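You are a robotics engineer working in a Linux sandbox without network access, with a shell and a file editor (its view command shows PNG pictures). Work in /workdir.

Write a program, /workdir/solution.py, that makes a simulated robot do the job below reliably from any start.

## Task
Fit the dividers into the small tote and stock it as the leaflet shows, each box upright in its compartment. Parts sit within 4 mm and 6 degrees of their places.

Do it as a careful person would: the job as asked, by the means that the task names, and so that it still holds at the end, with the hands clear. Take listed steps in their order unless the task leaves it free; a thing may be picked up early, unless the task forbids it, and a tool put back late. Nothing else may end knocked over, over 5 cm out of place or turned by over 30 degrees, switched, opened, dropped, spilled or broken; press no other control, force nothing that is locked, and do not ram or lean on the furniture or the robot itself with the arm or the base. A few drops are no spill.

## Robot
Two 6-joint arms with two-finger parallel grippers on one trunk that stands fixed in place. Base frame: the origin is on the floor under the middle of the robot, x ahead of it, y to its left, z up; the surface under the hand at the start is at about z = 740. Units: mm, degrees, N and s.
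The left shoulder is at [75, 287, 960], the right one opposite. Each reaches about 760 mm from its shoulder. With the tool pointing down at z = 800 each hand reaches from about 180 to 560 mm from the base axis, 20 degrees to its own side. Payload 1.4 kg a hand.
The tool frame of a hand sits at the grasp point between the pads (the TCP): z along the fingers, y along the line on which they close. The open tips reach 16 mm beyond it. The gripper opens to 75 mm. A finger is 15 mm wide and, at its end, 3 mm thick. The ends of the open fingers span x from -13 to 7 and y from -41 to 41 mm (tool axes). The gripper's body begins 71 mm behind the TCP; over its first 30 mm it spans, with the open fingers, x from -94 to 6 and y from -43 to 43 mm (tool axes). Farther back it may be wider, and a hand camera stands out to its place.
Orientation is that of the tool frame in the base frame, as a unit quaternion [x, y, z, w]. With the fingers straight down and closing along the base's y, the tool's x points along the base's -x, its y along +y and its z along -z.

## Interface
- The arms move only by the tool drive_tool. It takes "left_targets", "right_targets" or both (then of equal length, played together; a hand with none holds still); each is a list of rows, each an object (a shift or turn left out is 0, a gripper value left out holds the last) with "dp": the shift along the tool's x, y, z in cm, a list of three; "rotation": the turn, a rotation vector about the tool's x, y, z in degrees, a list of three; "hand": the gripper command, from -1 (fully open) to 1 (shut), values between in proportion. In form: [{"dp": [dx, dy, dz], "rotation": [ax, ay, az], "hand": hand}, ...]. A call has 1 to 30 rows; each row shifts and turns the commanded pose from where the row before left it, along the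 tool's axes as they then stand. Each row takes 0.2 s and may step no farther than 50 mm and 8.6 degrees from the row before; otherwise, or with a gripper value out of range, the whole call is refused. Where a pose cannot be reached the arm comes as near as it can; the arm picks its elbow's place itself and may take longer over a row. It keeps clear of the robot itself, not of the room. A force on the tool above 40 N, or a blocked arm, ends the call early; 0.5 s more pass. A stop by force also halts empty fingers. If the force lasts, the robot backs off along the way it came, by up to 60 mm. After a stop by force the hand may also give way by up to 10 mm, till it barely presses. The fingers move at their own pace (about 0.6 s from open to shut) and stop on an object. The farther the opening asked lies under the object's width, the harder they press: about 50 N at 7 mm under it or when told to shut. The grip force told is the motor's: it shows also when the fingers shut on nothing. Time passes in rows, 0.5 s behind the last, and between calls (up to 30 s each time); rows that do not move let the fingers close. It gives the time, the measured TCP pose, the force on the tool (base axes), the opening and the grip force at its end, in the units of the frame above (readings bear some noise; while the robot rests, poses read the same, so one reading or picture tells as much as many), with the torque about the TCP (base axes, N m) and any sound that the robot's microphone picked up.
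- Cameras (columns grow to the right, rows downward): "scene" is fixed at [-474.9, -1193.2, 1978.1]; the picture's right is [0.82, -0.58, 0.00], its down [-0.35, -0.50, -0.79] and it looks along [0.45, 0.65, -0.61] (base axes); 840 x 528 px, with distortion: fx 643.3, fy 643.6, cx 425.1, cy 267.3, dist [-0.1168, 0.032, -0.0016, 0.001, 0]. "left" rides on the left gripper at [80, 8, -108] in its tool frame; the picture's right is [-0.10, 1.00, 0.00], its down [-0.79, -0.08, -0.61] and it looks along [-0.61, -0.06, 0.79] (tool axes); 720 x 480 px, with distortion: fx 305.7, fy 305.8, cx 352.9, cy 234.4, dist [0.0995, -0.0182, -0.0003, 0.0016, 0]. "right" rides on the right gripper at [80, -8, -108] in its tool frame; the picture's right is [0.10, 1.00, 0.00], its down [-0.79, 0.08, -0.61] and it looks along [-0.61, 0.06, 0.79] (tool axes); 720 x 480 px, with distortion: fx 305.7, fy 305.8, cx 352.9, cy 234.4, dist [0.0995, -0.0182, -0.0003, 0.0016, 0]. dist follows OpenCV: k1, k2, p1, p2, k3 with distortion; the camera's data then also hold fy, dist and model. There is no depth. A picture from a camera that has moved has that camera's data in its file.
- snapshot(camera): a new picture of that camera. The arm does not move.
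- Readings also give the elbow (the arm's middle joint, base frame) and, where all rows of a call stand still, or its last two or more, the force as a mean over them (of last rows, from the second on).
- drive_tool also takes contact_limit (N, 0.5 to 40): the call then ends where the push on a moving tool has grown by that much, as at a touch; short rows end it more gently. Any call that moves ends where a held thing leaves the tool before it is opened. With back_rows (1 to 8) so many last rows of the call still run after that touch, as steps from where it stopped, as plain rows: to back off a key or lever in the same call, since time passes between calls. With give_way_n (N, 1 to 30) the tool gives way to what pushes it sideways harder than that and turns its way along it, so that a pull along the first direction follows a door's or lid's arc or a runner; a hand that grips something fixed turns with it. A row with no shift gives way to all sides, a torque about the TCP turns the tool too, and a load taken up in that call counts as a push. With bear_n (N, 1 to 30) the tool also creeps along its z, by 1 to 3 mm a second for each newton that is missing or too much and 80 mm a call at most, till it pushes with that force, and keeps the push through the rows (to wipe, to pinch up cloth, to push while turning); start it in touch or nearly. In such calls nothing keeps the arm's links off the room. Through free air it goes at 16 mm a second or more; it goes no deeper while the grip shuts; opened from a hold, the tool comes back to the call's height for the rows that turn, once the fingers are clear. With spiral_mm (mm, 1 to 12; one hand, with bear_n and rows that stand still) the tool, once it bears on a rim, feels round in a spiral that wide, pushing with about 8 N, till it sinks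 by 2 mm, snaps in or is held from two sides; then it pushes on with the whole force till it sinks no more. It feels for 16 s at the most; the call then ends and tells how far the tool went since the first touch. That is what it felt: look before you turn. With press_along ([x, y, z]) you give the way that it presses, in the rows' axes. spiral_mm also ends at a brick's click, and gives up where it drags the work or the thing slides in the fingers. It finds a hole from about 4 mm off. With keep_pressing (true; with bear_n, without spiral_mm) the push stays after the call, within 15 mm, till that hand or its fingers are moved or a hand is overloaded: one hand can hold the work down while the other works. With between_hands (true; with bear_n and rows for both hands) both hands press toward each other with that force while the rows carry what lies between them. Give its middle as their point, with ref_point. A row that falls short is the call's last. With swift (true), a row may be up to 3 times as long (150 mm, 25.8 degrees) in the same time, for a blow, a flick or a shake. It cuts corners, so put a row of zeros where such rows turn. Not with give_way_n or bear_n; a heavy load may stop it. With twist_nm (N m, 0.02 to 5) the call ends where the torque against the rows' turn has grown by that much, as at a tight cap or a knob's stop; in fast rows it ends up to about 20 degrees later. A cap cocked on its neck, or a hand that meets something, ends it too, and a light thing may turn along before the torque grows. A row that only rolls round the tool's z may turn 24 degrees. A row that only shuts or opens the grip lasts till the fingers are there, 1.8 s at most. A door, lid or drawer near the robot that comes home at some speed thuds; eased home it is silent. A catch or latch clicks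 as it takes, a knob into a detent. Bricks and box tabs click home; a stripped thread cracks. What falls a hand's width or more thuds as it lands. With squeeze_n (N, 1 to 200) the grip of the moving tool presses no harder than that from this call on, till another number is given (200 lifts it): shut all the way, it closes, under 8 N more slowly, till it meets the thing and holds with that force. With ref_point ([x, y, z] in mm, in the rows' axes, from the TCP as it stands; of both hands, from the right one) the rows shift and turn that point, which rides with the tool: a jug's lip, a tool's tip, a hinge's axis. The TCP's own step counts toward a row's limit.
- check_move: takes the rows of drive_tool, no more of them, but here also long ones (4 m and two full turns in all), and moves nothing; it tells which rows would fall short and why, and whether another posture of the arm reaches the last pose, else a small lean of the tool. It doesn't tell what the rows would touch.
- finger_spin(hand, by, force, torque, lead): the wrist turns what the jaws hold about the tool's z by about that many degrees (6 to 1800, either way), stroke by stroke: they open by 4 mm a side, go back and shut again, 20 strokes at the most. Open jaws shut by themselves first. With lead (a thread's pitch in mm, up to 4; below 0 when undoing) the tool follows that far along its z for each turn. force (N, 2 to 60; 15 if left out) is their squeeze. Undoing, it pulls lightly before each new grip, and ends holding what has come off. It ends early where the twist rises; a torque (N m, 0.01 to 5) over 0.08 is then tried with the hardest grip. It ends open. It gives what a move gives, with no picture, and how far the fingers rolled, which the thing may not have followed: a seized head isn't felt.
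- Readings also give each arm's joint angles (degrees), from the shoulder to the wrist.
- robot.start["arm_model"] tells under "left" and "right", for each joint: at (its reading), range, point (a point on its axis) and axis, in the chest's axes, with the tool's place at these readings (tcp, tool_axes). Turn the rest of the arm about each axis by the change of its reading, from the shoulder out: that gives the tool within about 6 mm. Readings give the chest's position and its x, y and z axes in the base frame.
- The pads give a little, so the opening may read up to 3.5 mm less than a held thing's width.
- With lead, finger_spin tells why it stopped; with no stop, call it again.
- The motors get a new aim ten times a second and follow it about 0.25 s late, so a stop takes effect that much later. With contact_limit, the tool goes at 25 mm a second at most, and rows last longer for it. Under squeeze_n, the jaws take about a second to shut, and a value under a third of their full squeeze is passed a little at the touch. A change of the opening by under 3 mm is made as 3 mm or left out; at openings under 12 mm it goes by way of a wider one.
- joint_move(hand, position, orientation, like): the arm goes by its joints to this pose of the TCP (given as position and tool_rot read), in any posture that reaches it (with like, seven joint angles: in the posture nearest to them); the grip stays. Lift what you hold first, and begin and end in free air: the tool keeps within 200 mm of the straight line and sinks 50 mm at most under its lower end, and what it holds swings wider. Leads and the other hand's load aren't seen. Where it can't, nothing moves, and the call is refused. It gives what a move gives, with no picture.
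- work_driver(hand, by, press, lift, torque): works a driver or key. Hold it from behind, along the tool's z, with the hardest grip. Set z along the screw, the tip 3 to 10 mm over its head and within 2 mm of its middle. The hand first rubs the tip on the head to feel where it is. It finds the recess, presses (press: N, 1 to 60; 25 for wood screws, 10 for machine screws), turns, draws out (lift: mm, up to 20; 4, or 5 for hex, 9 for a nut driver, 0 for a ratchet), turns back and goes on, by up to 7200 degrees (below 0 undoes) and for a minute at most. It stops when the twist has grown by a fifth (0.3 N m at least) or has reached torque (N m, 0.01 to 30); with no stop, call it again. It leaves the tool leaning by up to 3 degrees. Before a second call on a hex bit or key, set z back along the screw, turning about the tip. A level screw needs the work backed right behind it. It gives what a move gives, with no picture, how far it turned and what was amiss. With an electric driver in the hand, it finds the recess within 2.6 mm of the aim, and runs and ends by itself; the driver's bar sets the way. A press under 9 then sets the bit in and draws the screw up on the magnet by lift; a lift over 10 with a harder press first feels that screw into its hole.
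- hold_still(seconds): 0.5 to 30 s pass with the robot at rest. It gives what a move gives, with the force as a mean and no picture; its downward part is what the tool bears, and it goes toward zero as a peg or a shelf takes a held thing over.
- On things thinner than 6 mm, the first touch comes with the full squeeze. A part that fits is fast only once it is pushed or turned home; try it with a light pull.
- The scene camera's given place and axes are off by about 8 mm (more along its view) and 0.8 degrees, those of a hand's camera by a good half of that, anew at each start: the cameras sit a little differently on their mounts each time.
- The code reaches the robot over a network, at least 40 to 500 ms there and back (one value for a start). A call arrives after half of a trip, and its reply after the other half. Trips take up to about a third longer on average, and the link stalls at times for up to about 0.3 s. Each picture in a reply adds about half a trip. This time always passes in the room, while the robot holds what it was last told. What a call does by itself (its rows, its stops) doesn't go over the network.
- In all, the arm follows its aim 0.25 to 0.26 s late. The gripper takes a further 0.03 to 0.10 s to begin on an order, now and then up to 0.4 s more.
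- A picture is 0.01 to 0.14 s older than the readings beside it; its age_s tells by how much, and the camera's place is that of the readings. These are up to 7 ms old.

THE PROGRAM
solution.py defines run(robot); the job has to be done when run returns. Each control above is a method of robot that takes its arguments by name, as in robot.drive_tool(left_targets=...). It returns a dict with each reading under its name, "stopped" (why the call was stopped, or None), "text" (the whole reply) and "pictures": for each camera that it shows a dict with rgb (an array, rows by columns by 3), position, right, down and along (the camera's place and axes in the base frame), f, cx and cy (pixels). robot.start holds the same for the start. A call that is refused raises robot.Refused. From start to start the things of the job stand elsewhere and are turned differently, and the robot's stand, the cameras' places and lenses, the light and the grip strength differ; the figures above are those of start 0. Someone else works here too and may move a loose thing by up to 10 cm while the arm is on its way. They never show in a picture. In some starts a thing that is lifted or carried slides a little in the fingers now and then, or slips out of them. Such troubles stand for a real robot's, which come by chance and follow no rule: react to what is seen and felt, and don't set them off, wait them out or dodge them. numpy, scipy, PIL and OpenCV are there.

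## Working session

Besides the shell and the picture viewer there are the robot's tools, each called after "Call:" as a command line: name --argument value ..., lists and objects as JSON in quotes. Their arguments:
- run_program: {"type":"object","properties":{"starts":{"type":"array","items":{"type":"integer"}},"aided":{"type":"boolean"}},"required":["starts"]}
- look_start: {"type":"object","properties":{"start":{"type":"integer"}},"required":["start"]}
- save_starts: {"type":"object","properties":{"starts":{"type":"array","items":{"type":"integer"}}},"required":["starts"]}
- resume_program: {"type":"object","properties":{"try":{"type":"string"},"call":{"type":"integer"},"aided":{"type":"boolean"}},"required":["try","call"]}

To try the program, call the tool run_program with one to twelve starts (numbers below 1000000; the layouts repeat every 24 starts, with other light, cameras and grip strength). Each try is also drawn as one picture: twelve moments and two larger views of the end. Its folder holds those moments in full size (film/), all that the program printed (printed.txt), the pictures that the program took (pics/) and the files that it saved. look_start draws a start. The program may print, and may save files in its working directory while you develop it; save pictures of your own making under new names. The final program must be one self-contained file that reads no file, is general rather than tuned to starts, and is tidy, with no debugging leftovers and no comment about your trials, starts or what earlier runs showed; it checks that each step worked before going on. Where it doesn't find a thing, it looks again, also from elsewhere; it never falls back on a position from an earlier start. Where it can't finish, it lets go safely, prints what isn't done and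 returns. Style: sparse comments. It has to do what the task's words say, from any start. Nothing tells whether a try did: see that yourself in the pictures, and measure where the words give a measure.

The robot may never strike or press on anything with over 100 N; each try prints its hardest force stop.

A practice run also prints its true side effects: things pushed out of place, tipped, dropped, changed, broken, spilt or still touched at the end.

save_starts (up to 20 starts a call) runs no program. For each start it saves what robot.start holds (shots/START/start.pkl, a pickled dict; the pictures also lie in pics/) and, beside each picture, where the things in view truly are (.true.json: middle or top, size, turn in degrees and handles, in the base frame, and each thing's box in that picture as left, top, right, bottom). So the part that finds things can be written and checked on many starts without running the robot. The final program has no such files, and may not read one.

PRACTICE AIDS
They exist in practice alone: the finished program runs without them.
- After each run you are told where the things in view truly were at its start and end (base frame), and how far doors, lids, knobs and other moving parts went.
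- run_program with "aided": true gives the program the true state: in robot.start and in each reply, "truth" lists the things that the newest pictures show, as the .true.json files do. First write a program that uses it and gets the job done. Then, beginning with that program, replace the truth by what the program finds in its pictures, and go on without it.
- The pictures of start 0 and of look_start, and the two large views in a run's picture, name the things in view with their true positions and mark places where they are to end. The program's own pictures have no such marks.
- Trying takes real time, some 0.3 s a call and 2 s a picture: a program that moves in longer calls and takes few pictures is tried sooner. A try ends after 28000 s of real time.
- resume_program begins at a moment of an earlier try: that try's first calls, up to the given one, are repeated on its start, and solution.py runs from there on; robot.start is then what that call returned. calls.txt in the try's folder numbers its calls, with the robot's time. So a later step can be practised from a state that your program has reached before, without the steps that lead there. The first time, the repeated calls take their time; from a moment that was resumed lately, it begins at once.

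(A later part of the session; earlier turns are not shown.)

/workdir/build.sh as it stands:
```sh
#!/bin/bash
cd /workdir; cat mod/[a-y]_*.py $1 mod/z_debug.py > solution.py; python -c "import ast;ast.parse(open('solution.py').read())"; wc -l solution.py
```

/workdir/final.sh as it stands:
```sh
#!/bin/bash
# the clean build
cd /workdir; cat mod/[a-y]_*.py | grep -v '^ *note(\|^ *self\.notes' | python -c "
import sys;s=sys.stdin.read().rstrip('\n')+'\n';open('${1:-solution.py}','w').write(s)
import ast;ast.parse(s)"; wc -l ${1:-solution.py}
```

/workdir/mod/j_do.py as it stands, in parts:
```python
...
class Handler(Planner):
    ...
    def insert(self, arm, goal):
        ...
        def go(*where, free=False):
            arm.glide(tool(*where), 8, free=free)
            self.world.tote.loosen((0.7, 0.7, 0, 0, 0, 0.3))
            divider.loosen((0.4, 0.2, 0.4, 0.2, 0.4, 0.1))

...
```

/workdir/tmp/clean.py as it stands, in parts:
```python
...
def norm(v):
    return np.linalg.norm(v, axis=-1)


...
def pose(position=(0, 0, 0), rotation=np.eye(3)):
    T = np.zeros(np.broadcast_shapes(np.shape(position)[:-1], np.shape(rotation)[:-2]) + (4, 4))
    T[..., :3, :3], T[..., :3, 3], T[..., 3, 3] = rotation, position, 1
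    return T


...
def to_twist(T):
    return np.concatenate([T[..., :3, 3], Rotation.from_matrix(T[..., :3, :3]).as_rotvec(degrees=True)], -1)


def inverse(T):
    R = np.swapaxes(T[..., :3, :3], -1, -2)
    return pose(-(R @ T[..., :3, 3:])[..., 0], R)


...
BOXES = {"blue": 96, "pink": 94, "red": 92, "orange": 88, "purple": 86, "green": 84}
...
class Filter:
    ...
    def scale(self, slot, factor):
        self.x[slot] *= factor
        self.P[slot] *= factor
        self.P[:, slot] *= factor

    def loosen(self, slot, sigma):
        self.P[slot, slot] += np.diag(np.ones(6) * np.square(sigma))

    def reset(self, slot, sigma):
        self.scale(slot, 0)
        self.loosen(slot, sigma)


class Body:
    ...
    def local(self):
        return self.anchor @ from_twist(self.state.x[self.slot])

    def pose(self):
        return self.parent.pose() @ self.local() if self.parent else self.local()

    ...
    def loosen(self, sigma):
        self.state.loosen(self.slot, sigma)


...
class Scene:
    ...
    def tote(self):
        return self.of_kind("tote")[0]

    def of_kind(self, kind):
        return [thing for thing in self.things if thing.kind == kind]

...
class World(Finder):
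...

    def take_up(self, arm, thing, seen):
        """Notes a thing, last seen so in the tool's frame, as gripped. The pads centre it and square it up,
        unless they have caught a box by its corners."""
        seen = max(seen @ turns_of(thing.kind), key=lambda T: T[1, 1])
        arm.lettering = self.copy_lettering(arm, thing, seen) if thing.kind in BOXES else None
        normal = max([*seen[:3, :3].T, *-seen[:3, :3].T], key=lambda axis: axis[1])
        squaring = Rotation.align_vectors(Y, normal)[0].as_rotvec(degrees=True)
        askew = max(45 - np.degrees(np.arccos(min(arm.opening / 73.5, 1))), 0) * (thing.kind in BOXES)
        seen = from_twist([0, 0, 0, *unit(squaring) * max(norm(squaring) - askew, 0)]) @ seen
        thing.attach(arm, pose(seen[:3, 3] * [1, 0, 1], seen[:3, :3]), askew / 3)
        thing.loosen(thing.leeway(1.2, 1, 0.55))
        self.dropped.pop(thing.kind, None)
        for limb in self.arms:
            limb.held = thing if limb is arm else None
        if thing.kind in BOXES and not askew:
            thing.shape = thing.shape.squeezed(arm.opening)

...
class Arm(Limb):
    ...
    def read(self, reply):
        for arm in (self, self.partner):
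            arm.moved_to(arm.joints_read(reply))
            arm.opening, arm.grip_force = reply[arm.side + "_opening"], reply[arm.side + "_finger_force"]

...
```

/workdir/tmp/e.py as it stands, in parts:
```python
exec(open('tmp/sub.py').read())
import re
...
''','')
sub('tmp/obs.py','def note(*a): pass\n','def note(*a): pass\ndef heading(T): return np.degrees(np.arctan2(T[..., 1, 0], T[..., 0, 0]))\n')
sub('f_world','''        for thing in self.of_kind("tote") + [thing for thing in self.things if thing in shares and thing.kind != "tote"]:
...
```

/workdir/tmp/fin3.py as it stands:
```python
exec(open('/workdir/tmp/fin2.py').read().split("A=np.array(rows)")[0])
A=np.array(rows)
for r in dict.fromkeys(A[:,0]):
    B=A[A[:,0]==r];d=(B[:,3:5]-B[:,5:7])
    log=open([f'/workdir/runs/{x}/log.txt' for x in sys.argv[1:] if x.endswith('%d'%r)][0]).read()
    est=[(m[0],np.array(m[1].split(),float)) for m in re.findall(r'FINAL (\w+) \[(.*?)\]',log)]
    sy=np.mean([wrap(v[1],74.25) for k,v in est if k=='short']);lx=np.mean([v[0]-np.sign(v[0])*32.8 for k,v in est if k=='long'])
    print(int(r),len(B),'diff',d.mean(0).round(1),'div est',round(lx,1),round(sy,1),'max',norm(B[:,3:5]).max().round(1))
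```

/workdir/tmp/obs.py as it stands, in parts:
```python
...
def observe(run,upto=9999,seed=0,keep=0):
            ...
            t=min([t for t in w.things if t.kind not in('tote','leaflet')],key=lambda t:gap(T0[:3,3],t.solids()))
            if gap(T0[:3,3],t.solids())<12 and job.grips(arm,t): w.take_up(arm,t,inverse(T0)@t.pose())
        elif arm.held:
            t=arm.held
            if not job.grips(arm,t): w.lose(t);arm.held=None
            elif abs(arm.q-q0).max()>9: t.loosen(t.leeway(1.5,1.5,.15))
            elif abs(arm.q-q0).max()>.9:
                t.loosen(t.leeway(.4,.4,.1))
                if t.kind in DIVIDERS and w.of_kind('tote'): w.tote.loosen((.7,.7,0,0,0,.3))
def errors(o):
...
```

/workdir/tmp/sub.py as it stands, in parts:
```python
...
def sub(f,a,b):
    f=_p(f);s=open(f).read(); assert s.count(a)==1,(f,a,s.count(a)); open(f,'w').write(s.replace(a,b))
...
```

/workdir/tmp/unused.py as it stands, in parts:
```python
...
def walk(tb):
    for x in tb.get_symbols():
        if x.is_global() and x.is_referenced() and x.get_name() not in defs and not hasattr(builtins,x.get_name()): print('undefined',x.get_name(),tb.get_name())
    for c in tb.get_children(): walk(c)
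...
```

```bash
cd /workdir && nproc && cp -r mod src/mod_v13b && cat tmp/sub.py && python - <<'E'
exec(open('tmp/sub.py').read())
sub('e_model','''    def reset(self, slot, sigma):
        self.scale(slot, 0)
        self.loosen(slot, sigma)
''','''    def reset(self, slot, sigma, kept=0):
        self.scale(slot, kept)
        self.loosen(slot, np.multiply(sigma, np.sqrt(1 - kept ** 2)))
''')
sub('f_world','''    def take_up(self, arm, thing, seen):''','''    def jostle(self):
        """A divider on its way in may push the tote, and the other dividers within their play."""
        self.tote.loosen((0.7, 0.7, 0, 0, 0, 0.3))
        for thing in self.things:
            if thing.seated:
                self.state.reset(thing.slot, thing.IN_SLOTS, kept=0.7)

    def take_up(self, arm, thing, seen):''')
sub('j_do','''            self.world.tote.loosen((0.7, 0.7, 0, 0, 0, 0.3))
''','''            self.world.jostle()
''')
s=open('tmp/obs.py').read()
s=s.replace("w.tote.loosen((.7,.7,0,0,0,.3))","(w.jostle() if hasattr(w,'jostle') else w.tote.loosen((.7,.7,0,0,0,.3)))")
open('tmp/obs.py','w').write(s)
E
cat > tmp/o3.py <<'E'
exec(open('/workdir/tmp/obs.py').read())
run=sys.argv[1];log=open(f'/workdir/runs/{run}/log.txt').read()
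est=[(m[0],np.array(m[1].split(),float)) for m in re.findall(r'FINAL (\w+) \[(.*?)\]',log)]
hist=[]
for o in observe(run,keep=11):
    w=o.w
    if w.of_kind('tote') and w.tote in o.sh: hist.append((o.n,o.sh[w.tote]))
    if o.n%12==0 and w.of_kind('tote'):
        lea=w.of_kind('leaflet')[0].pose()
        print(o.n,to_twist(inverse(lea)@w.tote.pose())[[0,1,5]],round(np.mean([s for n,s in hist[-8:]]),2),[to_twist(inverse(w.tote.pose())@t.pose())[1].round(1).item() for t in w.things if t.seated],flush=True)
d=[]
for t in w.things:
    if t.kind in BOXES and t.rides:
        p=t.local()[:3,3];e=min((v[:3] for k,v in est if k==t.kind),key=lambda v:norm(v-p));d.append((p-e)[:2])
print(run,'replay minus log',np.median(d,0),len(d),'mean share',np.mean([s for n,s in hist[-100:]]))
E
(python tmp/o3.py 030_start212 > tmp/r212.txt 2>&1 &) ; (python tmp/o3.py 029_start206 > tmp/r206.txt 2>&1 &) ; sleep 540; tail -30 tmp/r212.txt tmp/r206.txt
```

```text
2
def _p(f): return f if '/' in f else '/workdir/mod/'+f+('' if f.endswith('.py') else '.py')
def sub(f,a,b):
    f=_p(f);s=open(f).read(); assert s.count(a)==1,(f,a,s.count(a)); open(f,'w').write(s.replace(a,b))
def between(f,a,b,new):
    f=_p(f);s=open(f).read(); assert s.count(a)==1,(f,a,s.count(a)); i=s.index(a); j=s.index(b,i); open(f,'w').write(s[:i]+new+s[j:])tail: option used in invalid context -- 3
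```

```bash
cd /workdir && cat tmp/r212.txt; echo; cat tmp/r206.txt; pgrep -fa o3.py
```

```text
12 [-179.33  -26.47   -0.89] 0.81 []
24 [-179.81  -26.36   -0.9 ] 1.0 []
36 [-179.72  -26.44   -0.85] 0.99 [0.0]
48 [-179.68  -26.31   -0.86] 0.98 [0.1]
60 [-179.68  -26.34   -0.84] 0.99 [0.1]
72 [-179.42  -27.08   -0.81] 0.91 [0.2, -0.3]
84 [-179.42  -27.66   -0.8 ] 0.86 [0.2, -0.4]
96 [-179.63  -27.27   -0.72] 0.93 [0.1, -0.5]
108 [-178.63  -27.37   -0.71] 0.92 [0.0, -0.0]
120 [-179.03  -27.14   -0.73] 0.95 [-1.1, -0.1, -0.1]
132 [-179.18  -27.13   -0.77] 0.92 [-0.8, -0.1, -0.0, -75.0]
144 [-179.43  -27.06   -0.67] 0.93 [74.8, 0.3, -0.0, -0.0, -74.5]
156 [-179.47  -27.33   -0.66] 0.95 [74.9, 0.4, 0.0, -0.0, -74.4]
168 [-179.16  -27.23   -0.65] 0.95 [74.9, 0.4, 0.0, -0.0, -74.4]
180 [-179.23  -27.03   -0.72] 0.94 [75.0, 0.4, 0.3, -0.0, -74.3]
192 [-179.43  -26.95   -0.79] 0.94 [75.0, 0.3, 0.6, -0.0, -74.4]
204 [-179.44  -26.73   -0.79] 0.92 [75.0, 0.3, 0.7, -0.1, -74.4]
216 [-179.37  -26.6    -0.79] 0.96 [75.0, 0.3, 0.7, -0.1, -74.4]
228 [-179.38  -26.24   -0.78] 0.93 [75.0, 0.3, 0.8, -0.1, -74.4]
240 [-179.64  -26.7    -0.75] 0.96 [75.0, 0.3, 0.8, -0.3, -74.4]
252 [-179.32  -26.74   -0.75] 0.86 [75.0, 0.3, 0.8, -0.0, -74.4]
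264 [-179.14  -26.89   -0.74] 0.94 [75.0, 0.3, 0.8, -0.0, -74.4]
276 [-179.61  -26.74   -0.71] 0.94 [75.0, 0.3, 0.8, -0.0, -74.4]
288 [-179.29  -26.85   -0.7 ] 0.91 [75.0, 0.3, 0.8, 0.0, -74.4]
300 [-179.41  -26.7    -0.72] 0.9 [75.0, 0.3, 0.8, 0.1, -74.4]
030_start212 replay minus log [-0.18  1.71] 11 mean share 0.9259876002708186

12 [-199.8    -8.81    1.59] 1.0 []
24 [-199.83   -9.12    1.62] 1.0 []
36 [-199.91   -9.17    1.57] 1.0 []
48 [-199.66   -9.2     1.58] 0.98 [-0.1]
60 [-199.61   -8.95    1.63] 0.97 [-0.2]
72 [-199.23   -8.12    1.65] 0.96 [-0.3, -0.2]
84 [-199.21   -8.59    1.59] 0.9 [-0.0, 0.0]
96 [-198.92   -9.86    1.53] 0.92 [-74.8, -0.0, 0.0]
108 [-198.52   -9.49    1.44] 0.94 [-74.3, -0.1, 0.0]
120 [-198.58   -9.86    1.45] 0.93 [-74.7, -0.0, -0.4, 0.0]
132 [-198.5    -8.91    1.43] 0.92 [-75.1, -0.3, -0.9, 0.0]
144 [-198.39   -8.36    1.45] 0.93 [-74.5, -0.1, -0.1, -0.1]
156 [-198.49   -8.89    1.49] 0.92 [-74.4, -0.1, 74.6, 0.1, 0.1]
168 [-198.63   -8.99    1.49] 0.93 [-74.4, -0.1, 74.7, 0.2, 0.1]
180 [-198.37   -9.12    1.53] 0.9 [-74.1, 0.3, 74.7, 0.4, 0.1]
192 [-198.78   -9.15    1.53] 0.95 [-74.0, 0.3, 74.8, 0.4, 0.1]
204 [-198.28   -9.01    1.48] 0.89 [-74.0, 0.3, 74.8, 0.3, 0.1]
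216 [-198.44   -8.83    1.51] 0.95 [-74.0, 0.3, 74.8, 0.3, 0.1]
228 [-198.37   -8.69    1.42] 0.92 [-74.0, 0.2, 74.8, 0.3, 0.2]
240 [-198.16   -8.63    1.44] 0.89 [-74.0, 0.2, 74.8, 0.3, 0.3]
252 [-198.07   -8.76    1.46] 0.89 [-74.0, 0.2, 74.7, 0.3, 0.3]
264 [-197.71   -9.24    1.39] 0.83 [-74.0, 0.3, 74.8, 0.3, 0.3]
276 [-197.98   -9.21    1.5 ] 0.86 [-74.0, 0.3, 74.8, 0.3, 0.3]
288 [-198.13   -9.67    1.64] 0.85 [-74.1, 0.4, 74.7, 0.3, 0.3]
300 [-198.36   -9.99    1.62] 0.87 [-74.1, 0.4, 74.7, 0.3, 0.3]
029_start206 replay minus log [0.07 1.7 ] 11 mean share 0.8939561668303447
```

```bash
cd /workdir && (for r in 028_start196 030_start213; do python tmp/o3.py $r > tmp/r${r: -3}.txt 2>&1; done &) ; (for r in 028_start195 030_start209; do python tmp/o3.py $r > tmp/r${r: -3}.txt 2>&1; done &) ; sleep 5; while pgrep -f o3.py >/dev/null; do sleep 5; done; for r in 196 213 195 209; do tail -n 2 tmp/r$r.txt; done
```

```text
Still running in the background as job /tmp/bash_jobs.1000/2fdef7a53279 (pid 13749).
```

```bash
cat /tmp/bash_jobs.1000/2fdef7a53279/stdout
```

```text
252 [-161.12  -10.67    6.61] 0.89 [-74.3, 0.1, 0.1, 74.6, 0.1]
028_start196 replay minus log [-0.1   0.92] 11 mean share 0.8852468300141914
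264 [-191.88   73.7    -3.76] 0.9 [-0.5, 73.4, -74.9, 0.3, -0.3]
030_start213 replay minus log [-0.18 -0.97] 11 mean share 0.9180283540102766
264 [-164.57   14.74   11.05] 0.93 [-0.3, 73.5, -74.7, 0.0, -0.2]
028_start195 replay minus log [-0.15 -1.29] 11 mean share 0.9332270023590881
300 [-154.58  -35.59   -5.93] 0.89 [-74.1, 0.2, 0.3, 75.2, 0.6]
030_start209 replay minus log [-0.1   0.55] 11 mean share 0.92655862044118
```

```bash
cd /workdir && cp -r mod src/mod_v14 && ./build.sh
```

```text
2475 solution.py
```

Call:
run_program --starts '[216,217,218,219,220,221,222,223]' --aided true

```text
start 216: the program ran to its end; ended at 2367 s after 776 calls; force stops 0; side effects: none; picture: runs/031_start216/film.png
truly, at the start (base frame, mm): small tote middle [454.0, -41.0, 775.0], turned 90.0 degrees; long divider middle [186.0, -32.0, 776.0], turned -91.0 degrees; long divider middle [230.0, -33.0, 776.0], turned -91.0 degrees; short divider middle [358.0, 251.0, 776.0], turned -82.0 degrees; short divider middle [401.0, 257.0, 776.0], turned -82.0 degrees; short divider middle [445.0, 263.0, 776.0], turned -82.0 degrees; candle bulb box middle [205.0, -234.0, 788.0], turned 155.0 degrees; candle bulb box middle [629.0, 241.0, 788.0], turned 171.0 degrees; gauze box middle [285.0, -278.0, 787.0], turned -3.0 degrees; loose tea box middle [294.0, -72.0, 786.0], turned -171.0 degrees; hand cream box middle [430.0, -327.0, 784.0], turned 92.0 degrees; ear plug box middle [549.0, -480.0, 783.0], turned 164.0 degrees; loose tea box middle [272.0, 449.0, 786.0], turned -160.0 degrees; hand cream box middle [389.0, -257.0, 784.0], turned -94.0 degrees; ear plug box middle [348.0, -418.0, 783.0], turned 125.0 degrees; small battery box middle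 [602.0, -359.0, 782.0], turned -41.0 degrees
truly, at the end (base frame, mm): small tote middle [454.0, -40.0, 775.0], turned 90.0 degrees; long divider middle [487.0, -41.0, 774.0], turned 90.0 degrees; long divider middle [422.0, -40.0, 774.0], turned -90.0 degrees; short divider middle [454.0, -115.0, 774.0], turned 0.0 degrees; short divider middle [455.0, 34.0, 774.0], turned 0.0 degrees; short divider middle [455.0, -40.0, 774.0], turned 0.0 degrees; candle bulb box middle [520.0, 70.0, 792.0], turned 180.0 degrees; candle bulb box middle [520.0, -3.0, 792.0], turned 180.0 degrees; gauze box middle [518.0, -78.0, 791.0], turned 0.0 degrees; loose tea box middle [519.0, -151.0, 790.0], turned -180.0 degrees; hand cream box middle [453.0, 71.0, 788.0], turned 180.0 degrees; ear plug box middle [454.0, -3.0, 787.0], turned 180.0 degrees; loose tea box middle [455.0, -152.0, 790.0], turned 0.0 degrees; hand cream box middle [389.0, 71.0, 788.0], turned 180.0 degrees; ear plug box middle [389.0, -3.0, 787.0], turned 180.0 degrees; small battery box middle [388.0, -77.0, 786.0], turned 0.0 degrees
The tote is divided and stocked.
pictures 308 calls 776 sim 2366.8 real 2209

start 217: the program ran to its end; ended at 2003 s after 706 calls; force stops 0; side effects: none; picture: runs/031_start217/film.png
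truly, at the start (base frame, mm): small tote middle [533.0, 65.0, 775.0], turned -87.0 degrees; long divider middle [316.0, -25.0, 776.0], turned -93.0 degrees; long divider middle [360.0, -28.0, 776.0], turned -93.0 degrees; short divider middle [503.0, 396.0, 776.0], turned -89.0 degrees; short divider middle [547.0, 397.0, 776.0], turned -89.0 degrees; short divider middle [591.0, 397.0, 776.0], turned -89.0 degrees; candle bulb box middle [471.0, -272.0, 788.0], turned 108.0 degrees; candle bulb box middle [396.0, 318.0, 788.0], turned -174.0 degrees; gauze box middle [596.0, -208.0, 787.0], turned -127.0 degrees; loose tea box middle [358.0, -236.0, 786.0], turned 114.0 degrees; hand cream box middle [589.0, -348.0, 784.0], turned 13.0 degrees; ear plug box middle [481.0, -374.0, 783.0], turned 109.0 degrees; loose tea box middle [283.0, 203.0, 786.0], turned -74.0 degrees; hand cream box middle [475.0, -185.0, 784.0], turned 49.0 degrees; ear plug box middle [385.0, -336.0, 783.0], turned 174.0 degrees; small battery box middle [739.0, -371.0, 782.0], turned -97.0 degrees
truly, at the end (base frame, mm): small tote middle [537.0, 58.0, 775.0], turned -87.0 degrees; long divider middle [504.0, 56.0, 774.0], turned -87.0 degrees; long divider middle [569.0, 60.0, 774.0], turned -87.0 degrees; short divider middle [541.0, -16.0, 774.0], turned -177.0 degrees; short divider middle [533.0, 132.0, 774.0], turned -177.0 degrees; short divider middle [537.0, 58.0, 774.0], turned -177.0 degrees; candle bulb box middle [601.0, 99.0, 792.0], turned -87.0 degrees; candle bulb box middle [596.0, 173.0, 792.0], turned -177.0 degrees; gauze box middle [605.0, 26.0, 791.0], turned -87.0 degrees; loose tea box middle [543.0, -52.0, 790.0], turned -177.0 degrees; hand cream box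 middle [465.0, 166.0, 788.0], turned 3.0 degrees; ear plug box middle [535.0, 96.0, 787.0], turned -177.0 degrees; loose tea box middle [608.0, -50.0, 790.0], turned -176.0 degrees; hand cream box middle [530.0, 169.0, 788.0], turned 93.0 degrees; ear plug box middle [469.0, 92.0, 787.0], turned -177.0 degrees; small battery box middle [472.0, 17.0, 786.0], turned -87.0 degrees
right arm: stopped in row 6 (right hand): the held thing left the tool; the commanded pose is now the measured one
The tote is divided and stocked.
pictures 285 calls 706 sim 2002.9 real 1940

start 218: the program ran to its end; ended at 2256 s after 695 calls; force stops 0; side effects: none; picture: runs/031_start218/film.png
truly, at the start (base frame, mm): small tote middle [528.0, 96.0, 775.0], turned -95.0 degrees; long divider middle [298.0, 194.0, 776.0], turned -108.0 degrees; long divider middle [340.0, 180.0, 776.0], turned -108.0 degrees; short divider middle [488.0, 389.0, 776.0], turned -77.0 degrees; short divider middle [531.0, 399.0, 776.0], turned -77.0 degrees; short divider middle [573.0, 409.0, 776.0], turned -77.0 degrees; candle bulb box middle [471.0, -211.0, 788.0], turned -179.0 degrees; candle bulb box middle [378.0, 392.0, 788.0], turned 147.0 degrees; gauze box middle [696.0, -220.0, 787.0], turned 68.0 degrees; loose tea box middle [285.0, -128.0, 786.0], turned 155.0 degrees; hand cream box middle [590.0, -158.0, 784.0], turned -11.0 degrees; ear plug box middle [302.0, -242.0, 783.0], turned 121.0 degrees; loose tea box middle [394.0, 529.0, 786.0], turned -85.0 degrees; hand cream box middle [581.0, -363.0, 784.0], turned 54.0 degrees; ear plug box middle [308.0, -344.0, 783.0], turned 135.0 degrees; small battery box middle [391.0, -296.0, 782.0], turned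 7.0 degrees
truly, at the end (base frame, mm): small tote middle [529.0, 97.0, 775.0], turned -95.0 degrees; long divider middle [562.0, 94.0, 774.0], turned -95.0 degrees; long divider middle [497.0, 100.0, 774.0], turned -95.0 degrees; short divider middle [529.0, 96.0, 774.0], turned -5.0 degrees; short divider middle [537.0, 171.0, 774.0], turned -5.0 degrees; short divider middle [522.0, 22.0, 774.0], turned -5.0 degrees; candle bulb box middle [598.0, 127.0, 792.0], turned 85.0 degrees; candle bulb box middle [606.0, 202.0, 792.0], turned 85.0 degrees; gauze box middle [592.0, 53.0, 791.0], turned 84.0 degrees; loose tea box middle [584.0, -20.0, 790.0], turned 85.0 degrees; hand cream box middle [539.0, 208.0, 788.0], turned 175.0 degrees; ear plug box middle [532.0, 134.0, 787.0], turned 175.0 degrees; loose tea box middle [517.0, -14.0, 790.0], turned 174.0 degrees; hand cream box middle [473.0, 213.0, 788.0], turned 85.0 degrees; ear plug box middle [467.0, 138.0, 787.0], turned 85.0 degrees; small battery box middle [453.0, -7.0, 786.0], turned -5.0 degrees
The tote is divided and stocked.
pictures 272 calls 695 sim 2255.8 real 2090

start 219: the program ran to its end; ended at 1728 s after 611 calls; force stops 0; side effects: none; picture: runs/031_start219/film.png
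truly, at the start (base frame, mm): small tote middle [467.0, -51.0, 775.0], turned -77.0 degrees; long divider middle [230.0, -91.0, 776.0], turned -79.0 degrees; long divider middle [273.0, -83.0, 776.0], turned -79.0 degrees; short divider middle [410.0, 251.0, 776.0], turned -89.0 degrees; short divider middle [454.0, 252.0, 776.0], turned -89.0 degrees; short divider middle [498.0, 253.0, 776.0], turned -89.0 degrees; candle bulb box middle [250.0, -335.0, 788.0], turned 117.0 degrees; candle bulb box middle [564.0, 211.0, 788.0], turned -107.0 degrees; gauze box middle [453.0, -553.0, 787.0], turned -13.0 degrees; loose tea box middle [301.0, -436.0, 786.0], turned -158.0 degrees; hand cream box middle [566.0, -445.0, 784.0], turned 20.0 degrees; ear plug box middle [292.0, -584.0, 783.0], turned 127.0 degrees; loose tea box middle [290.0, 237.0, 786.0], turned 61.0 degrees; hand cream box middle [489.0, -282.0, 784.0], turned -55.0 degrees; ear plug box middle [221.0, -429.0, 783.0], turned -168.0 degrees; small battery box middle [429.0, -439.0, 782.0], turned 133.0 degrees
truly, at the end (base frame, mm): small tote middle [466.0, -51.0, 775.0], turned -78.0 degrees; long divider middle [499.0, -45.0, 774.0], turned -77.0 degrees; long divider middle [435.0, -59.0, 774.0], turned 102.0 degrees; short divider middle [451.0, 21.0, 774.0], turned -168.0 degrees; short divider middle [467.0, -51.0, 774.0], turned 13.0 degrees; short divider middle [483.0, -124.0, 774.0], turned 13.0 degrees; candle bulb box middle [521.0, -1.0, 792.0], turned -167.0 degrees; candle bulb box middle [507.0, 72.0, 792.0], turned -78.0 degrees; gauze box middle [537.0, -73.0, 791.0], turned 12.0 degrees; loose tea box middle [554.0, -146.0, 790.0], turned -77.0 degrees; hand cream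 box middle [442.0, 58.0, 788.0], turned 103.0 degrees; ear plug box middle [458.0, -15.0, 787.0], turned -167.0 degrees; loose tea box middle [489.0, -159.0, 790.0], turned 13.0 degrees; hand cream box middle [377.0, 43.0, 788.0], turned -77.0 degrees; ear plug box middle [394.0, -30.0, 787.0], turned -168.0 degrees; small battery box middle [410.0, -101.0, 786.0], turned 103.0 degrees
right arm: stopped in row 6 (right hand): the held thing left the tool; the commanded pose is now the measured one
The tote is divided and stocked.
pictures 255 calls 611 sim 1727.8 real 1921

start 220: the program ran to its end; ended at 1688 s after 606 calls; force stops 0; side effects: none; picture: runs/031_start220/film.png
truly, at the start (base frame, mm): small tote middle [488.0, 36.0, 775.0], turned -81.0 degrees; long divider middle [245.0, 18.0, 776.0], turned -103.0 degrees; long divider middle [288.0, 8.0, 776.0], turned -103.0 degrees; short divider middle [371.0, 404.0, 776.0], turned -122.0 degrees; short divider middle [408.0, 381.0, 776.0], turned -122.0 degrees; short divider middle [445.0, 357.0, 776.0], turned -122.0 degrees; candle bulb box middle [565.0, -236.0, 788.0], turned -49.0 degrees; candle bulb box middle [283.0, 211.0, 788.0], turned -78.0 degrees; gauze box middle [402.0, -441.0, 787.0], turned -119.0 degrees; loose tea box middle [625.0, -347.0, 786.0], turned 84.0 degrees; hand cream box middle [291.0, -447.0, 784.0], turned 174.0 degrees; ear plug box middle [222.0, -296.0, 783.0], turned -162.0 degrees; loose tea box middle [611.0, 392.0, 786.0], turned 159.0 degrees; hand cream box middle [719.0, -222.0, 784.0], turned 112.0 degrees; ear plug box middle [348.0, -350.0, 783.0], turned -155.0 degrees; small battery box middle [429.0, -286.0, 782.0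], turned -12.0 degrees
truly, at the end (base frame, mm): small tote middle [488.0, 35.0, 775.0], turned -81.0 degrees; long divider middle [456.0, 29.0, 774.0], turned -81.0 degrees; long divider middle [521.0, 39.0, 774.0], turned -81.0 degrees; short divider middle [489.0, 34.0, 774.0], turned -171.0 degrees; short divider middle [477.0, 108.0, 774.0], turned -171.0 degrees; short divider middle [500.0, -39.0, 774.0], turned -171.0 degrees; candle bulb box middle [548.0, 81.0, 792.0], turned -81.0 degrees; candle bulb box middle [537.0, 155.0, 792.0], turned 9.0 degrees; gauze box middle [559.0, 9.0, 791.0], turned -171.0 degrees; loose tea box middle [570.0, -64.0, 790.0], turned 99.0 degrees; hand cream box middle [469.0, 144.0, 788.0], turned -81.0 degrees; ear plug box middle [417.0, 61.0, 787.0], turned -81.0 degrees; loose tea box middle [506.0, -75.0, 790.0], turned -171.0 degrees; hand cream box middle [405.0, 134.0, 788.0], turned 99.0 degrees; ear plug box middle [482.0, 73.0, 787.0], turned -171.0 degrees; small battery box middle [440.0, -84.0, 786.0], turned 9.0 degrees
the short divider is not seen at its place
the purple box is not seen at its place
The tote is divided and stocked.
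pictures 256 calls 606 sim 1688.3 real 1850

start 221: the program ran to its end; ended at 1575 s after 578 calls; force stops 0; side effects: none; picture: runs/031_start221/film.png
truly, at the start (base frame, mm): small tote middle [455.0, 41.0, 775.0], turned 94.0 degrees; long divider middle [245.0, -16.0, 776.0], turned -80.0 degrees; long divider middle [288.0, -8.0, 776.0], turned -80.0 degrees; short divider middle [467.0, 337.0, 776.0], turned -68.0 degrees; short divider middle [508.0, 353.0, 776.0], turned -68.0 degrees; short divider middle [548.0, 369.0, 776.0], turned -68.0 degrees; candle bulb box middle [311.0, -328.0, 788.0], turned 28.0 degrees; candle bulb box middle [264.0, 224.0, 788.0], turned 147.0 degrees; gauze box middle [605.0, -380.0, 787.0], turned 44.0 degrees; loose tea box middle [244.0, -437.0, 786.0], turned 142.0 degrees; hand cream box middle [513.0, -208.0, 784.0], turned -117.0 degrees; ear plug box middle [426.0, -484.0, 783.0], turned 20.0 degrees; loose tea box middle [291.0, 365.0, 786.0], turned -119.0 degrees; hand cream box middle [419.0, -197.0, 784.0], turned 39.0 degrees; ear plug box middle [419.0, -336.0, 783.0], turned 94.0 degrees; small battery box middle [635.0, -261.0, 782.0], turned -65.0 degrees
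truly, at the end (base frame, mm): small tote middle [455.0, 40.0, 775.0], turned 94.0 degrees; long divider middle [421.0, 37.0, 774.0], turned -86.0 degrees; long divider middle [487.0, 42.0, 774.0], turned -86.0 degrees; short divider middle [460.0, -34.0, 774.0], turned 4.0 degrees; short divider middle [455.0, 40.0, 774.0], turned 4.0 degrees; short divider middle [449.0, 113.0, 774.0], turned 4.0 degrees; candle bulb box middle [518.0, 82.0, 792.0], turned 94.0 degrees; candle bulb box middle [512.0, 156.0, 792.0], turned -86.0 degrees; gauze box middle [524.0, 8.0, 791.0], turned 5.0 degrees; loose tea box middle [527.0, -66.0, 790.0], turned 94.0 degrees; hand cream box middle [381.0, 146.0, 788.0], turned -86.0 degrees; ear plug box middle [453.0, 77.0, 787.0], turned 94.0 degrees; loose tea box middle [462.0, -71.0, 790.0], turned -176.0 degrees; hand cream box middle [446.0, 151.0, 788.0], turned 94.0 degrees; ear plug box middle [387.0, 73.0, 787.0], turned 94.0 degrees; small battery box middle [396.0, -75.0, 786.0], turned -86.0 degrees
The tote is divided and stocked.
pictures 246 calls 578 sim 1574.6 real 1793

start 222: the program ran to its end; ended at 1690 s after 606 calls; force stops 0; side effects: none; picture: runs/031_start222/film.png
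truly, at the start (base frame, mm): small tote middle [504.0, -72.0, 775.0], turned -92.0 degrees; long divider middle [267.0, -52.0, 776.0], turned -81.0 degrees; long divider middle [311.0, -45.0, 776.0], turned -81.0 degrees; short divider middle [447.0, 238.0, 776.0], turned -119.0 degrees; short divider middle [485.0, 217.0, 776.0], turned -119.0 degrees; short divider middle [524.0, 195.0, 776.0], turned -119.0 degrees; candle bulb box middle [591.0, -308.0, 788.0], turned 89.0 degrees; candle bulb box middle [307.0, 151.0, 788.0], turned 148.0 degrees; gauze box middle [402.0, -340.0, 787.0], turned 40.0 degrees; loose tea box middle [422.0, -527.0, 786.0], turned -76.0 degrees; hand cream box middle [491.0, -351.0, 784.0], turned -135.0 degrees; ear plug box middle [300.0, -243.0, 783.0], turned -100.0 degrees; loose tea box middle [297.0, 235.0, 786.0], turned 103.0 degrees; hand cream box middle [221.0, -247.0, 784.0], turned -104.0 degrees; ear plug box middle [241.0, -323.0, 783.0], turned -83.0 degrees; small battery box middle [237.0, -442.0, 782.0], turned 90.0 degrees
truly, at the end (base frame, mm): small tote middle [504.0, -72.0, 775.0], turned -92.0 degrees; long divider middle [537.0, -74.0, 774.0], turned 88.0 degrees; long divider middle [472.0, -71.0, 774.0], turned -92.0 degrees; short divider middle [504.0, -73.0, 774.0], turned 178.0 degrees; short divider middle [501.0, -147.0, 774.0], turned 178.0 degrees; short divider middle [508.0, 1.0, 774.0], turned 177.0 degrees; candle bulb box middle [572.0, -38.0, 792.0], turned 87.0 degrees; candle bulb box middle [574.0, 37.0, 792.0], turned 178.0 degrees; gauze box middle [569.0, -112.0, 791.0], turned 88.0 degrees; loose tea box middle [567.0, -186.0, 790.0], turned -2.0 degrees; hand cream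 box middle [443.0, 43.0, 788.0], turned -92.0 degrees; ear plug box middle [440.0, -33.0, 787.0], turned 178.0 degrees; loose tea box middle [500.0, -182.0, 790.0], turned -2.0 degrees; hand cream box middle [509.0, 38.0, 788.0], turned -92.0 degrees; ear plug box middle [506.0, -36.0, 787.0], turned -3.0 degrees; small battery box middle [437.0, -106.0, 786.0], turned 88.0 degrees
the orange box is not where it was
The tote is divided and stocked.
pictures 249 calls 606 sim 1690.4 real 1734

start 223: the program ran to its end; ended at 1963 s after 623 calls; force stops 0; side effects: none; picture: runs/031_start223/film.png
truly, at the start (base frame, mm): small tote middle [447.0, -132.0, 775.0], turned -92.0 degrees; long divider middle [238.0, -186.0, 776.0], turned -77.0 degrees; long divider middle [281.0, -177.0, 776.0], turned -77.0 degrees; short divider middle [468.0, 174.0, 776.0], turned -107.0 degrees; short divider middle [510.0, 161.0, 776.0], turned -107.0 degrees; short divider middle [552.0, 149.0, 776.0], turned -107.0 degrees; candle bulb box middle [339.0, -633.0, 788.0], turned 45.0 degrees; candle bulb box middle [260.0, 277.0, 788.0], turned -162.0 degrees; gauze box middle [405.0, -340.0, 787.0], turned -69.0 degrees; loose tea box middle [242.0, -429.0, 786.0], turned 35.0 degrees; hand cream box middle [697.0, -537.0, 784.0], turned 7.0 degrees; ear plug box middle [473.0, -534.0, 783.0], turned -95.0 degrees; loose tea box middle [355.0, 197.0, 786.0], turned -76.0 degrees; hand cream box middle [698.0, -456.0, 784.0], turned -103.0 degrees; ear plug box middle [514.0, -349.0, 783.0], turned 96.0 degrees; small battery box middle [392.0, -443.0, 782.0], turned 117.0 degrees
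truly, at the end (base frame, mm): small tote middle [448.0, -131.0, 775.0], turned -92.0 degrees; long divider middle [415.0, -131.0, 774.0], turned 88.0 degrees; long divider middle [481.0, -134.0, 774.0], turned -92.0 degrees; short divider middle [445.0, -206.0, 774.0], turned 178.0 degrees; short divider middle [448.0, -132.0, 774.0], turned -2.0 degrees; short divider middle [452.0, -58.0, 774.0], turned -3.0 degrees; candle bulb box middle [515.0, -97.0, 792.0], turned 88.0 degrees; candle bulb box middle [519.0, -23.0, 792.0], turned -92.0 degrees; gauze box middle [512.0, -171.0, 791.0], turned -92.0 degrees; loose tea box middle [507.0, -244.0, 790.0], turned 88.0 degrees; hand cream box middle [451.0, -20.0, 788.0], turned -3.0 degrees; ear plug box middle [449.0, -95.0, 787.0], turned -93.0 degrees; loose tea box middle [443.0, -242.0, 790.0], turned -92.0 degrees; hand cream box middle [387.0, -18.0, 788.0], turned -93.0 degrees; ear plug box middle [383.0, -92.0, 787.0], turned 178.0 degrees; small battery box middle [380.0, -165.0, 786.0], turned 178.0 degrees
The tote is divided and stocked.
pictures 260 calls 623 sim 1963.0 real 1869
```

```bash
cd /workdir && python tmp/fin.py $(cd runs; ls -d 031*) && python tmp/fin2.py $(cd runs; ls -d 031*) && python tmp/fin3.py $(cd runs; ls -d 031*) && grep -H "RETRY\|MISHAP\|BUG\|REFUSED\|SOUND\|STOPPED" runs/031*/log.txt | cut -c1-200
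```

```text
216 RET1 MIS0 COR2 for0 REF0 SOU0 | gr ?(0.0,-0.1)
217 RET1 MIS1 COR0 for0 REF0 SOU0 | gr ?(-0.8,0.7)
218 RET0 MIS0 COR0 for0 REF0 SOU0 | gr ?(-0.6,0.5)
219 RET1 MIS1 COR0 for1 REF0 SOU0 | bl -2,0(-2.0,-0.1) gr ?(0.2,0.5)
220 RET0 MIS2 COR0 for2 REF0 SOU0 | gr ?(0.5,-0.9)
221 RET0 MIS0 COR0 for0 REF0 SOU0 | gr ?(-0.3,0.3)
222 RET0 MIS1 COR1 for0 REF0 SOU0 | gr ?(-0.7,-0.1)
223 RET0 MIS0 COR0 for0 REF0 SOU0 | re -3,1(-0.9,0.5) gr ?(0.4,-0.1)
80 true mean [-0.28  0.29] std [0.83 0.69] est [-0.11  0.04] [0.77 0.54] diff [-0.18  0.24] [0.43 0.44] slope [0.96 1.03]
true norm pct [0.91 1.73 2.04 2.43 2.88] max yaw 0.9733892198729563
-65.7 [[-0.1, 0.0], [0.0, 0.2], [-0.0, 0.4], [-0.4, 0.6]]
0 [[-0.2, -0.0], [-0.3, 0.3], [-0.3, 0.5]]
65.7 [[0.0, -0.0], [-0.0, 0.2], [-0.2, 0.3], [-0.5, 0.4]]
[[ 223.     65.7  -111.4    -2.53    1.38   -0.93    0.54    0.19]]
216 10 diff [-0.2 -0.1] div est 0.6 -0.1 max 2.1
217 10 diff [-0.4  0.4] div est 0.2 -0.5 max 1.7
218 10 diff [-0.3 -0.2] div est 0.7 0.1 max 2.3
219 10 diff [-0.   0.2] div est 0.2 -0.7 max 1.8
220 10 diff [-0.2  0.6] div est -0.0 -0.9 max 2.0
221 10 diff [-0.1  0.6] div est -0.4 -0.7 max 1.4
222 10 diff [0.3 0.3] div est 0.2 -0.7 max 1.8
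223 10 diff [-0.5  0.3] div est 0.7 -0.7 max 2.9
runs/031_start216/log.txt:[ 85] RETRY <run_path>.Mishap: the short divider does not go into its slots
runs/031_start217/log.txt:[269] STOPPED stopped in row 6 (right hand): the held thing left the tool; the commanded pose is now the measured one
runs/031_start217/log.txt:[269] RETRY <run_path>.Mishap: right arm: stopped in row 6 (right hand): the held thing left the tool; the commanded pose is now the measured one
runs/031_start217/log.txt:[269] MISHAP right arm: stopped in row 6 (right hand): the held thing left the tool; the commanded pose is now the measured one 
runs/031_start219/log.txt:[148] STOPPED stopped in row 6 (right hand): the held thing left the tool; the commanded pose is now the measured one
runs/031_start219/log.txt:[148] RETRY <run_path>.Mishap: right arm: stopped in row 6 (right hand): the held thing left the tool; the commanded pose is now the measured one
runs/031_start219/log.txt:[148] MISHAP right arm: stopped in row 6 (right hand): the held thing left the tool; the commanded pose is now the measured one 
runs/031_start220/log.txt:[ 93] MISHAP the short divider is not seen at its place 
runs/031_start220/log.txt:[214] MISHAP the purple box is not seen at its place 
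runs/031_start222/log.txt:[210] MISHAP the orange box is not where it was 
```

```bash
cd /workdir && ./final.sh && cp solution.py src/final_v14.py && python tmp/unused.py solution.py; grep -n "note\b\|note(\|_tb\|truth\|open(\|pickle\|import " solution.py; awk 'length>120' solution.py | wc -l; ls runs/031_start217 | grep -v "^v[0-9]"; ls runs/031_start217/film runs/031_start217/pics | head -30; ls runs/031_start217/pics | tail -5; tail -3 runs/031_start217/calls.txt
```

```text
2342 solution.py
unused def run
attrs never read set()
globals used once ['run']
7:import collections
8:import contextlib
9:import copy
10:import itertools
12:import cv2
13:import numpy as np
14:from scipy.spatial.transform import Rotation
0
calls.txt
film
film.png
last.pkl
log.pkl
log.txt
pics
printed.txt
solution.py
runs/031_start217/film:
00_0s.png
01_55s.png
02_120s.png
03_214s.png
04_301s.png
05_482s.png
06_677s.png
07_996s.png
08_1167s.png
09_1440s.png
10_1681s.png
11_2003s.png

runs/031_start217/pics:
000_left.json
000_left.png
000_right.json
000_right.png
000_scene.json
000_scene.png
007_right.json
007_right.png
010_right.json
010_right.png
013_right.json
013_right.png
016_right.json
016_right.png
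020_left.json
761_right.png
764_right.json
764_right.png
767_left.json
767_left.png
704 1996.2 s drive_tool
705 1996.5 s snapshot
706 2002.9 s drive_tool
```

```bash
cd /workdir && python - <<'E'
import ast,sys
src=open('solution.py').read()
t=ast.parse(src)
# locals that are assigned but never read, per function
for f in ast.walk(t):
    if isinstance(f,ast.FunctionDef):
        st={n.id for n in ast.walk(f) if isinstance(n,ast.Name) and isinstance(n.ctx,ast.Store)}
        st|={h.name for h in ast.walk(f) if isinstance(h,ast.ExceptHandler) and h.name}
        st|={a.arg for a in f.args.args}
        ld={n.id for n in ast.walk(f) if isinstance(n,ast.Name) and isinstance(n.ctx,ast.Load)}
        u=st-ld-{'_','self'}
        if u: print(f.name,f.lineno,u)
E
grep -n "sure = better" -B4 -A6 solution.py; grep -n "match = likeness" -A5 solution.py; grep -n "found = plausible" -B2 -A10 solution.py; grep -n "arrived = " -A4 solution.py; grep -n "#" solution.py | grep -v "# ------"
```

```text
915-            self.track(arm, view, family, 0.7)
916-            new_share, new_worst, new_count = self.agreement(arm, view, *family)
917-            better = (new_share > 0.72 and new_worst > 0.55 and new_share + new_worst > share + worst + 0.3
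918-                      and new_count > 0.7 * count and (abs(self.state.x[thing.slot]) < 3.3 * np.add(sigma, 0.1)).all())
919:            sure = better and (norm(thing.corners() - corners).max() < 4 or self.plain(arm, view, thing, 0.5))
920-            if sure:
921-                break
922-            thing.anchor = anchor
923-            self.state.restore(before)
924-        shares = {member: self.agreement(arm, view, *(family if member is thing else [member])) for member in family}
925-        return {member: share for member, (share, _, count) in shares.items() if count}
1013:        match = likeness(best[None])[0]
1014-        if match > 0.6:
1015-            box.attach(arm, box.local() @ moves(best), box.leeway(0.5, 0.2, 0.15) if box.aloft else 0.1)
1016-        return match > 0.6
1017-
1018-
1168-                rivals = [other for other in self.things if self.overlap(thing, other)]
1169-                self.things = [other for other in self.things if other not in rivals] + [thing]
1170:                found = plausible and self.convincing(arm, view, thing) and all(
1171-                    not other.seated and (other.kind == kind or shares.get(other, 0) < 0.5) for other in rivals)
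1172-                taken |= self.extent(arm.lens, arm.camera.pose(), [thing])
1173-                self.things += rivals
1174-                if found:
1175-                    shares[self.adopt(thing, rivals)] = 1
1176-                else:
1177-                    self.state.restore(before)
1178-                    self.forget(thing)
1179-                tries -= 0.2 if found else 1
1180-
2090:            arrived = self.steer(arm, lambda: tool(*where), lambda: (abs(ends(*where)) / tolerance).max(),
2091-                                 tries, [watcher], 25 if free else 11, free)
2092-            if not arrived or not self.in_view(self.world.tote):
2093-                raise Mishap(f"the {divider.name} does not go into its slots")
2094-
95:# What the robot keeps clear of by its own readings: its plate, its column and the arms' feet.
184:        self.edges = np.array(rows)  # point, direction and the normals of the two faces
185:        self.ranges = np.tile([0, 800], (len(rows), 1))  # from how far each shows clearly
186:        self.skin, self.marks = (np.array(points, float).reshape(-1, 2, 3) for points in (skin, marks))  # with normals
196:BEVEL = (0.4, 0.4, 0.5)  # how much smaller a box looks for its rounded edges
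249:    # From near, the groove in the rim is sharp and the rounded inner edge is not.
280:# The leaflet's plan in the tote's frame (x away from the robot, y to its left), in its order of steps.
699:        self.recent, self.dropped = [], {}  # views since something was last lost; where things left the fingers
811:        axes = range(2 if things[-1].rides else 3)  # upright edges in the tote lie in the dark
1070:        if tint == "white":  # so are the tote, the leaflet and the lettering
1706:        if self.world.over_tote(T[:3, 3]):  # an outstretched arm is unsteady
1940:        self.setbacks.append((arm, tool))  # until the hand has got there
```

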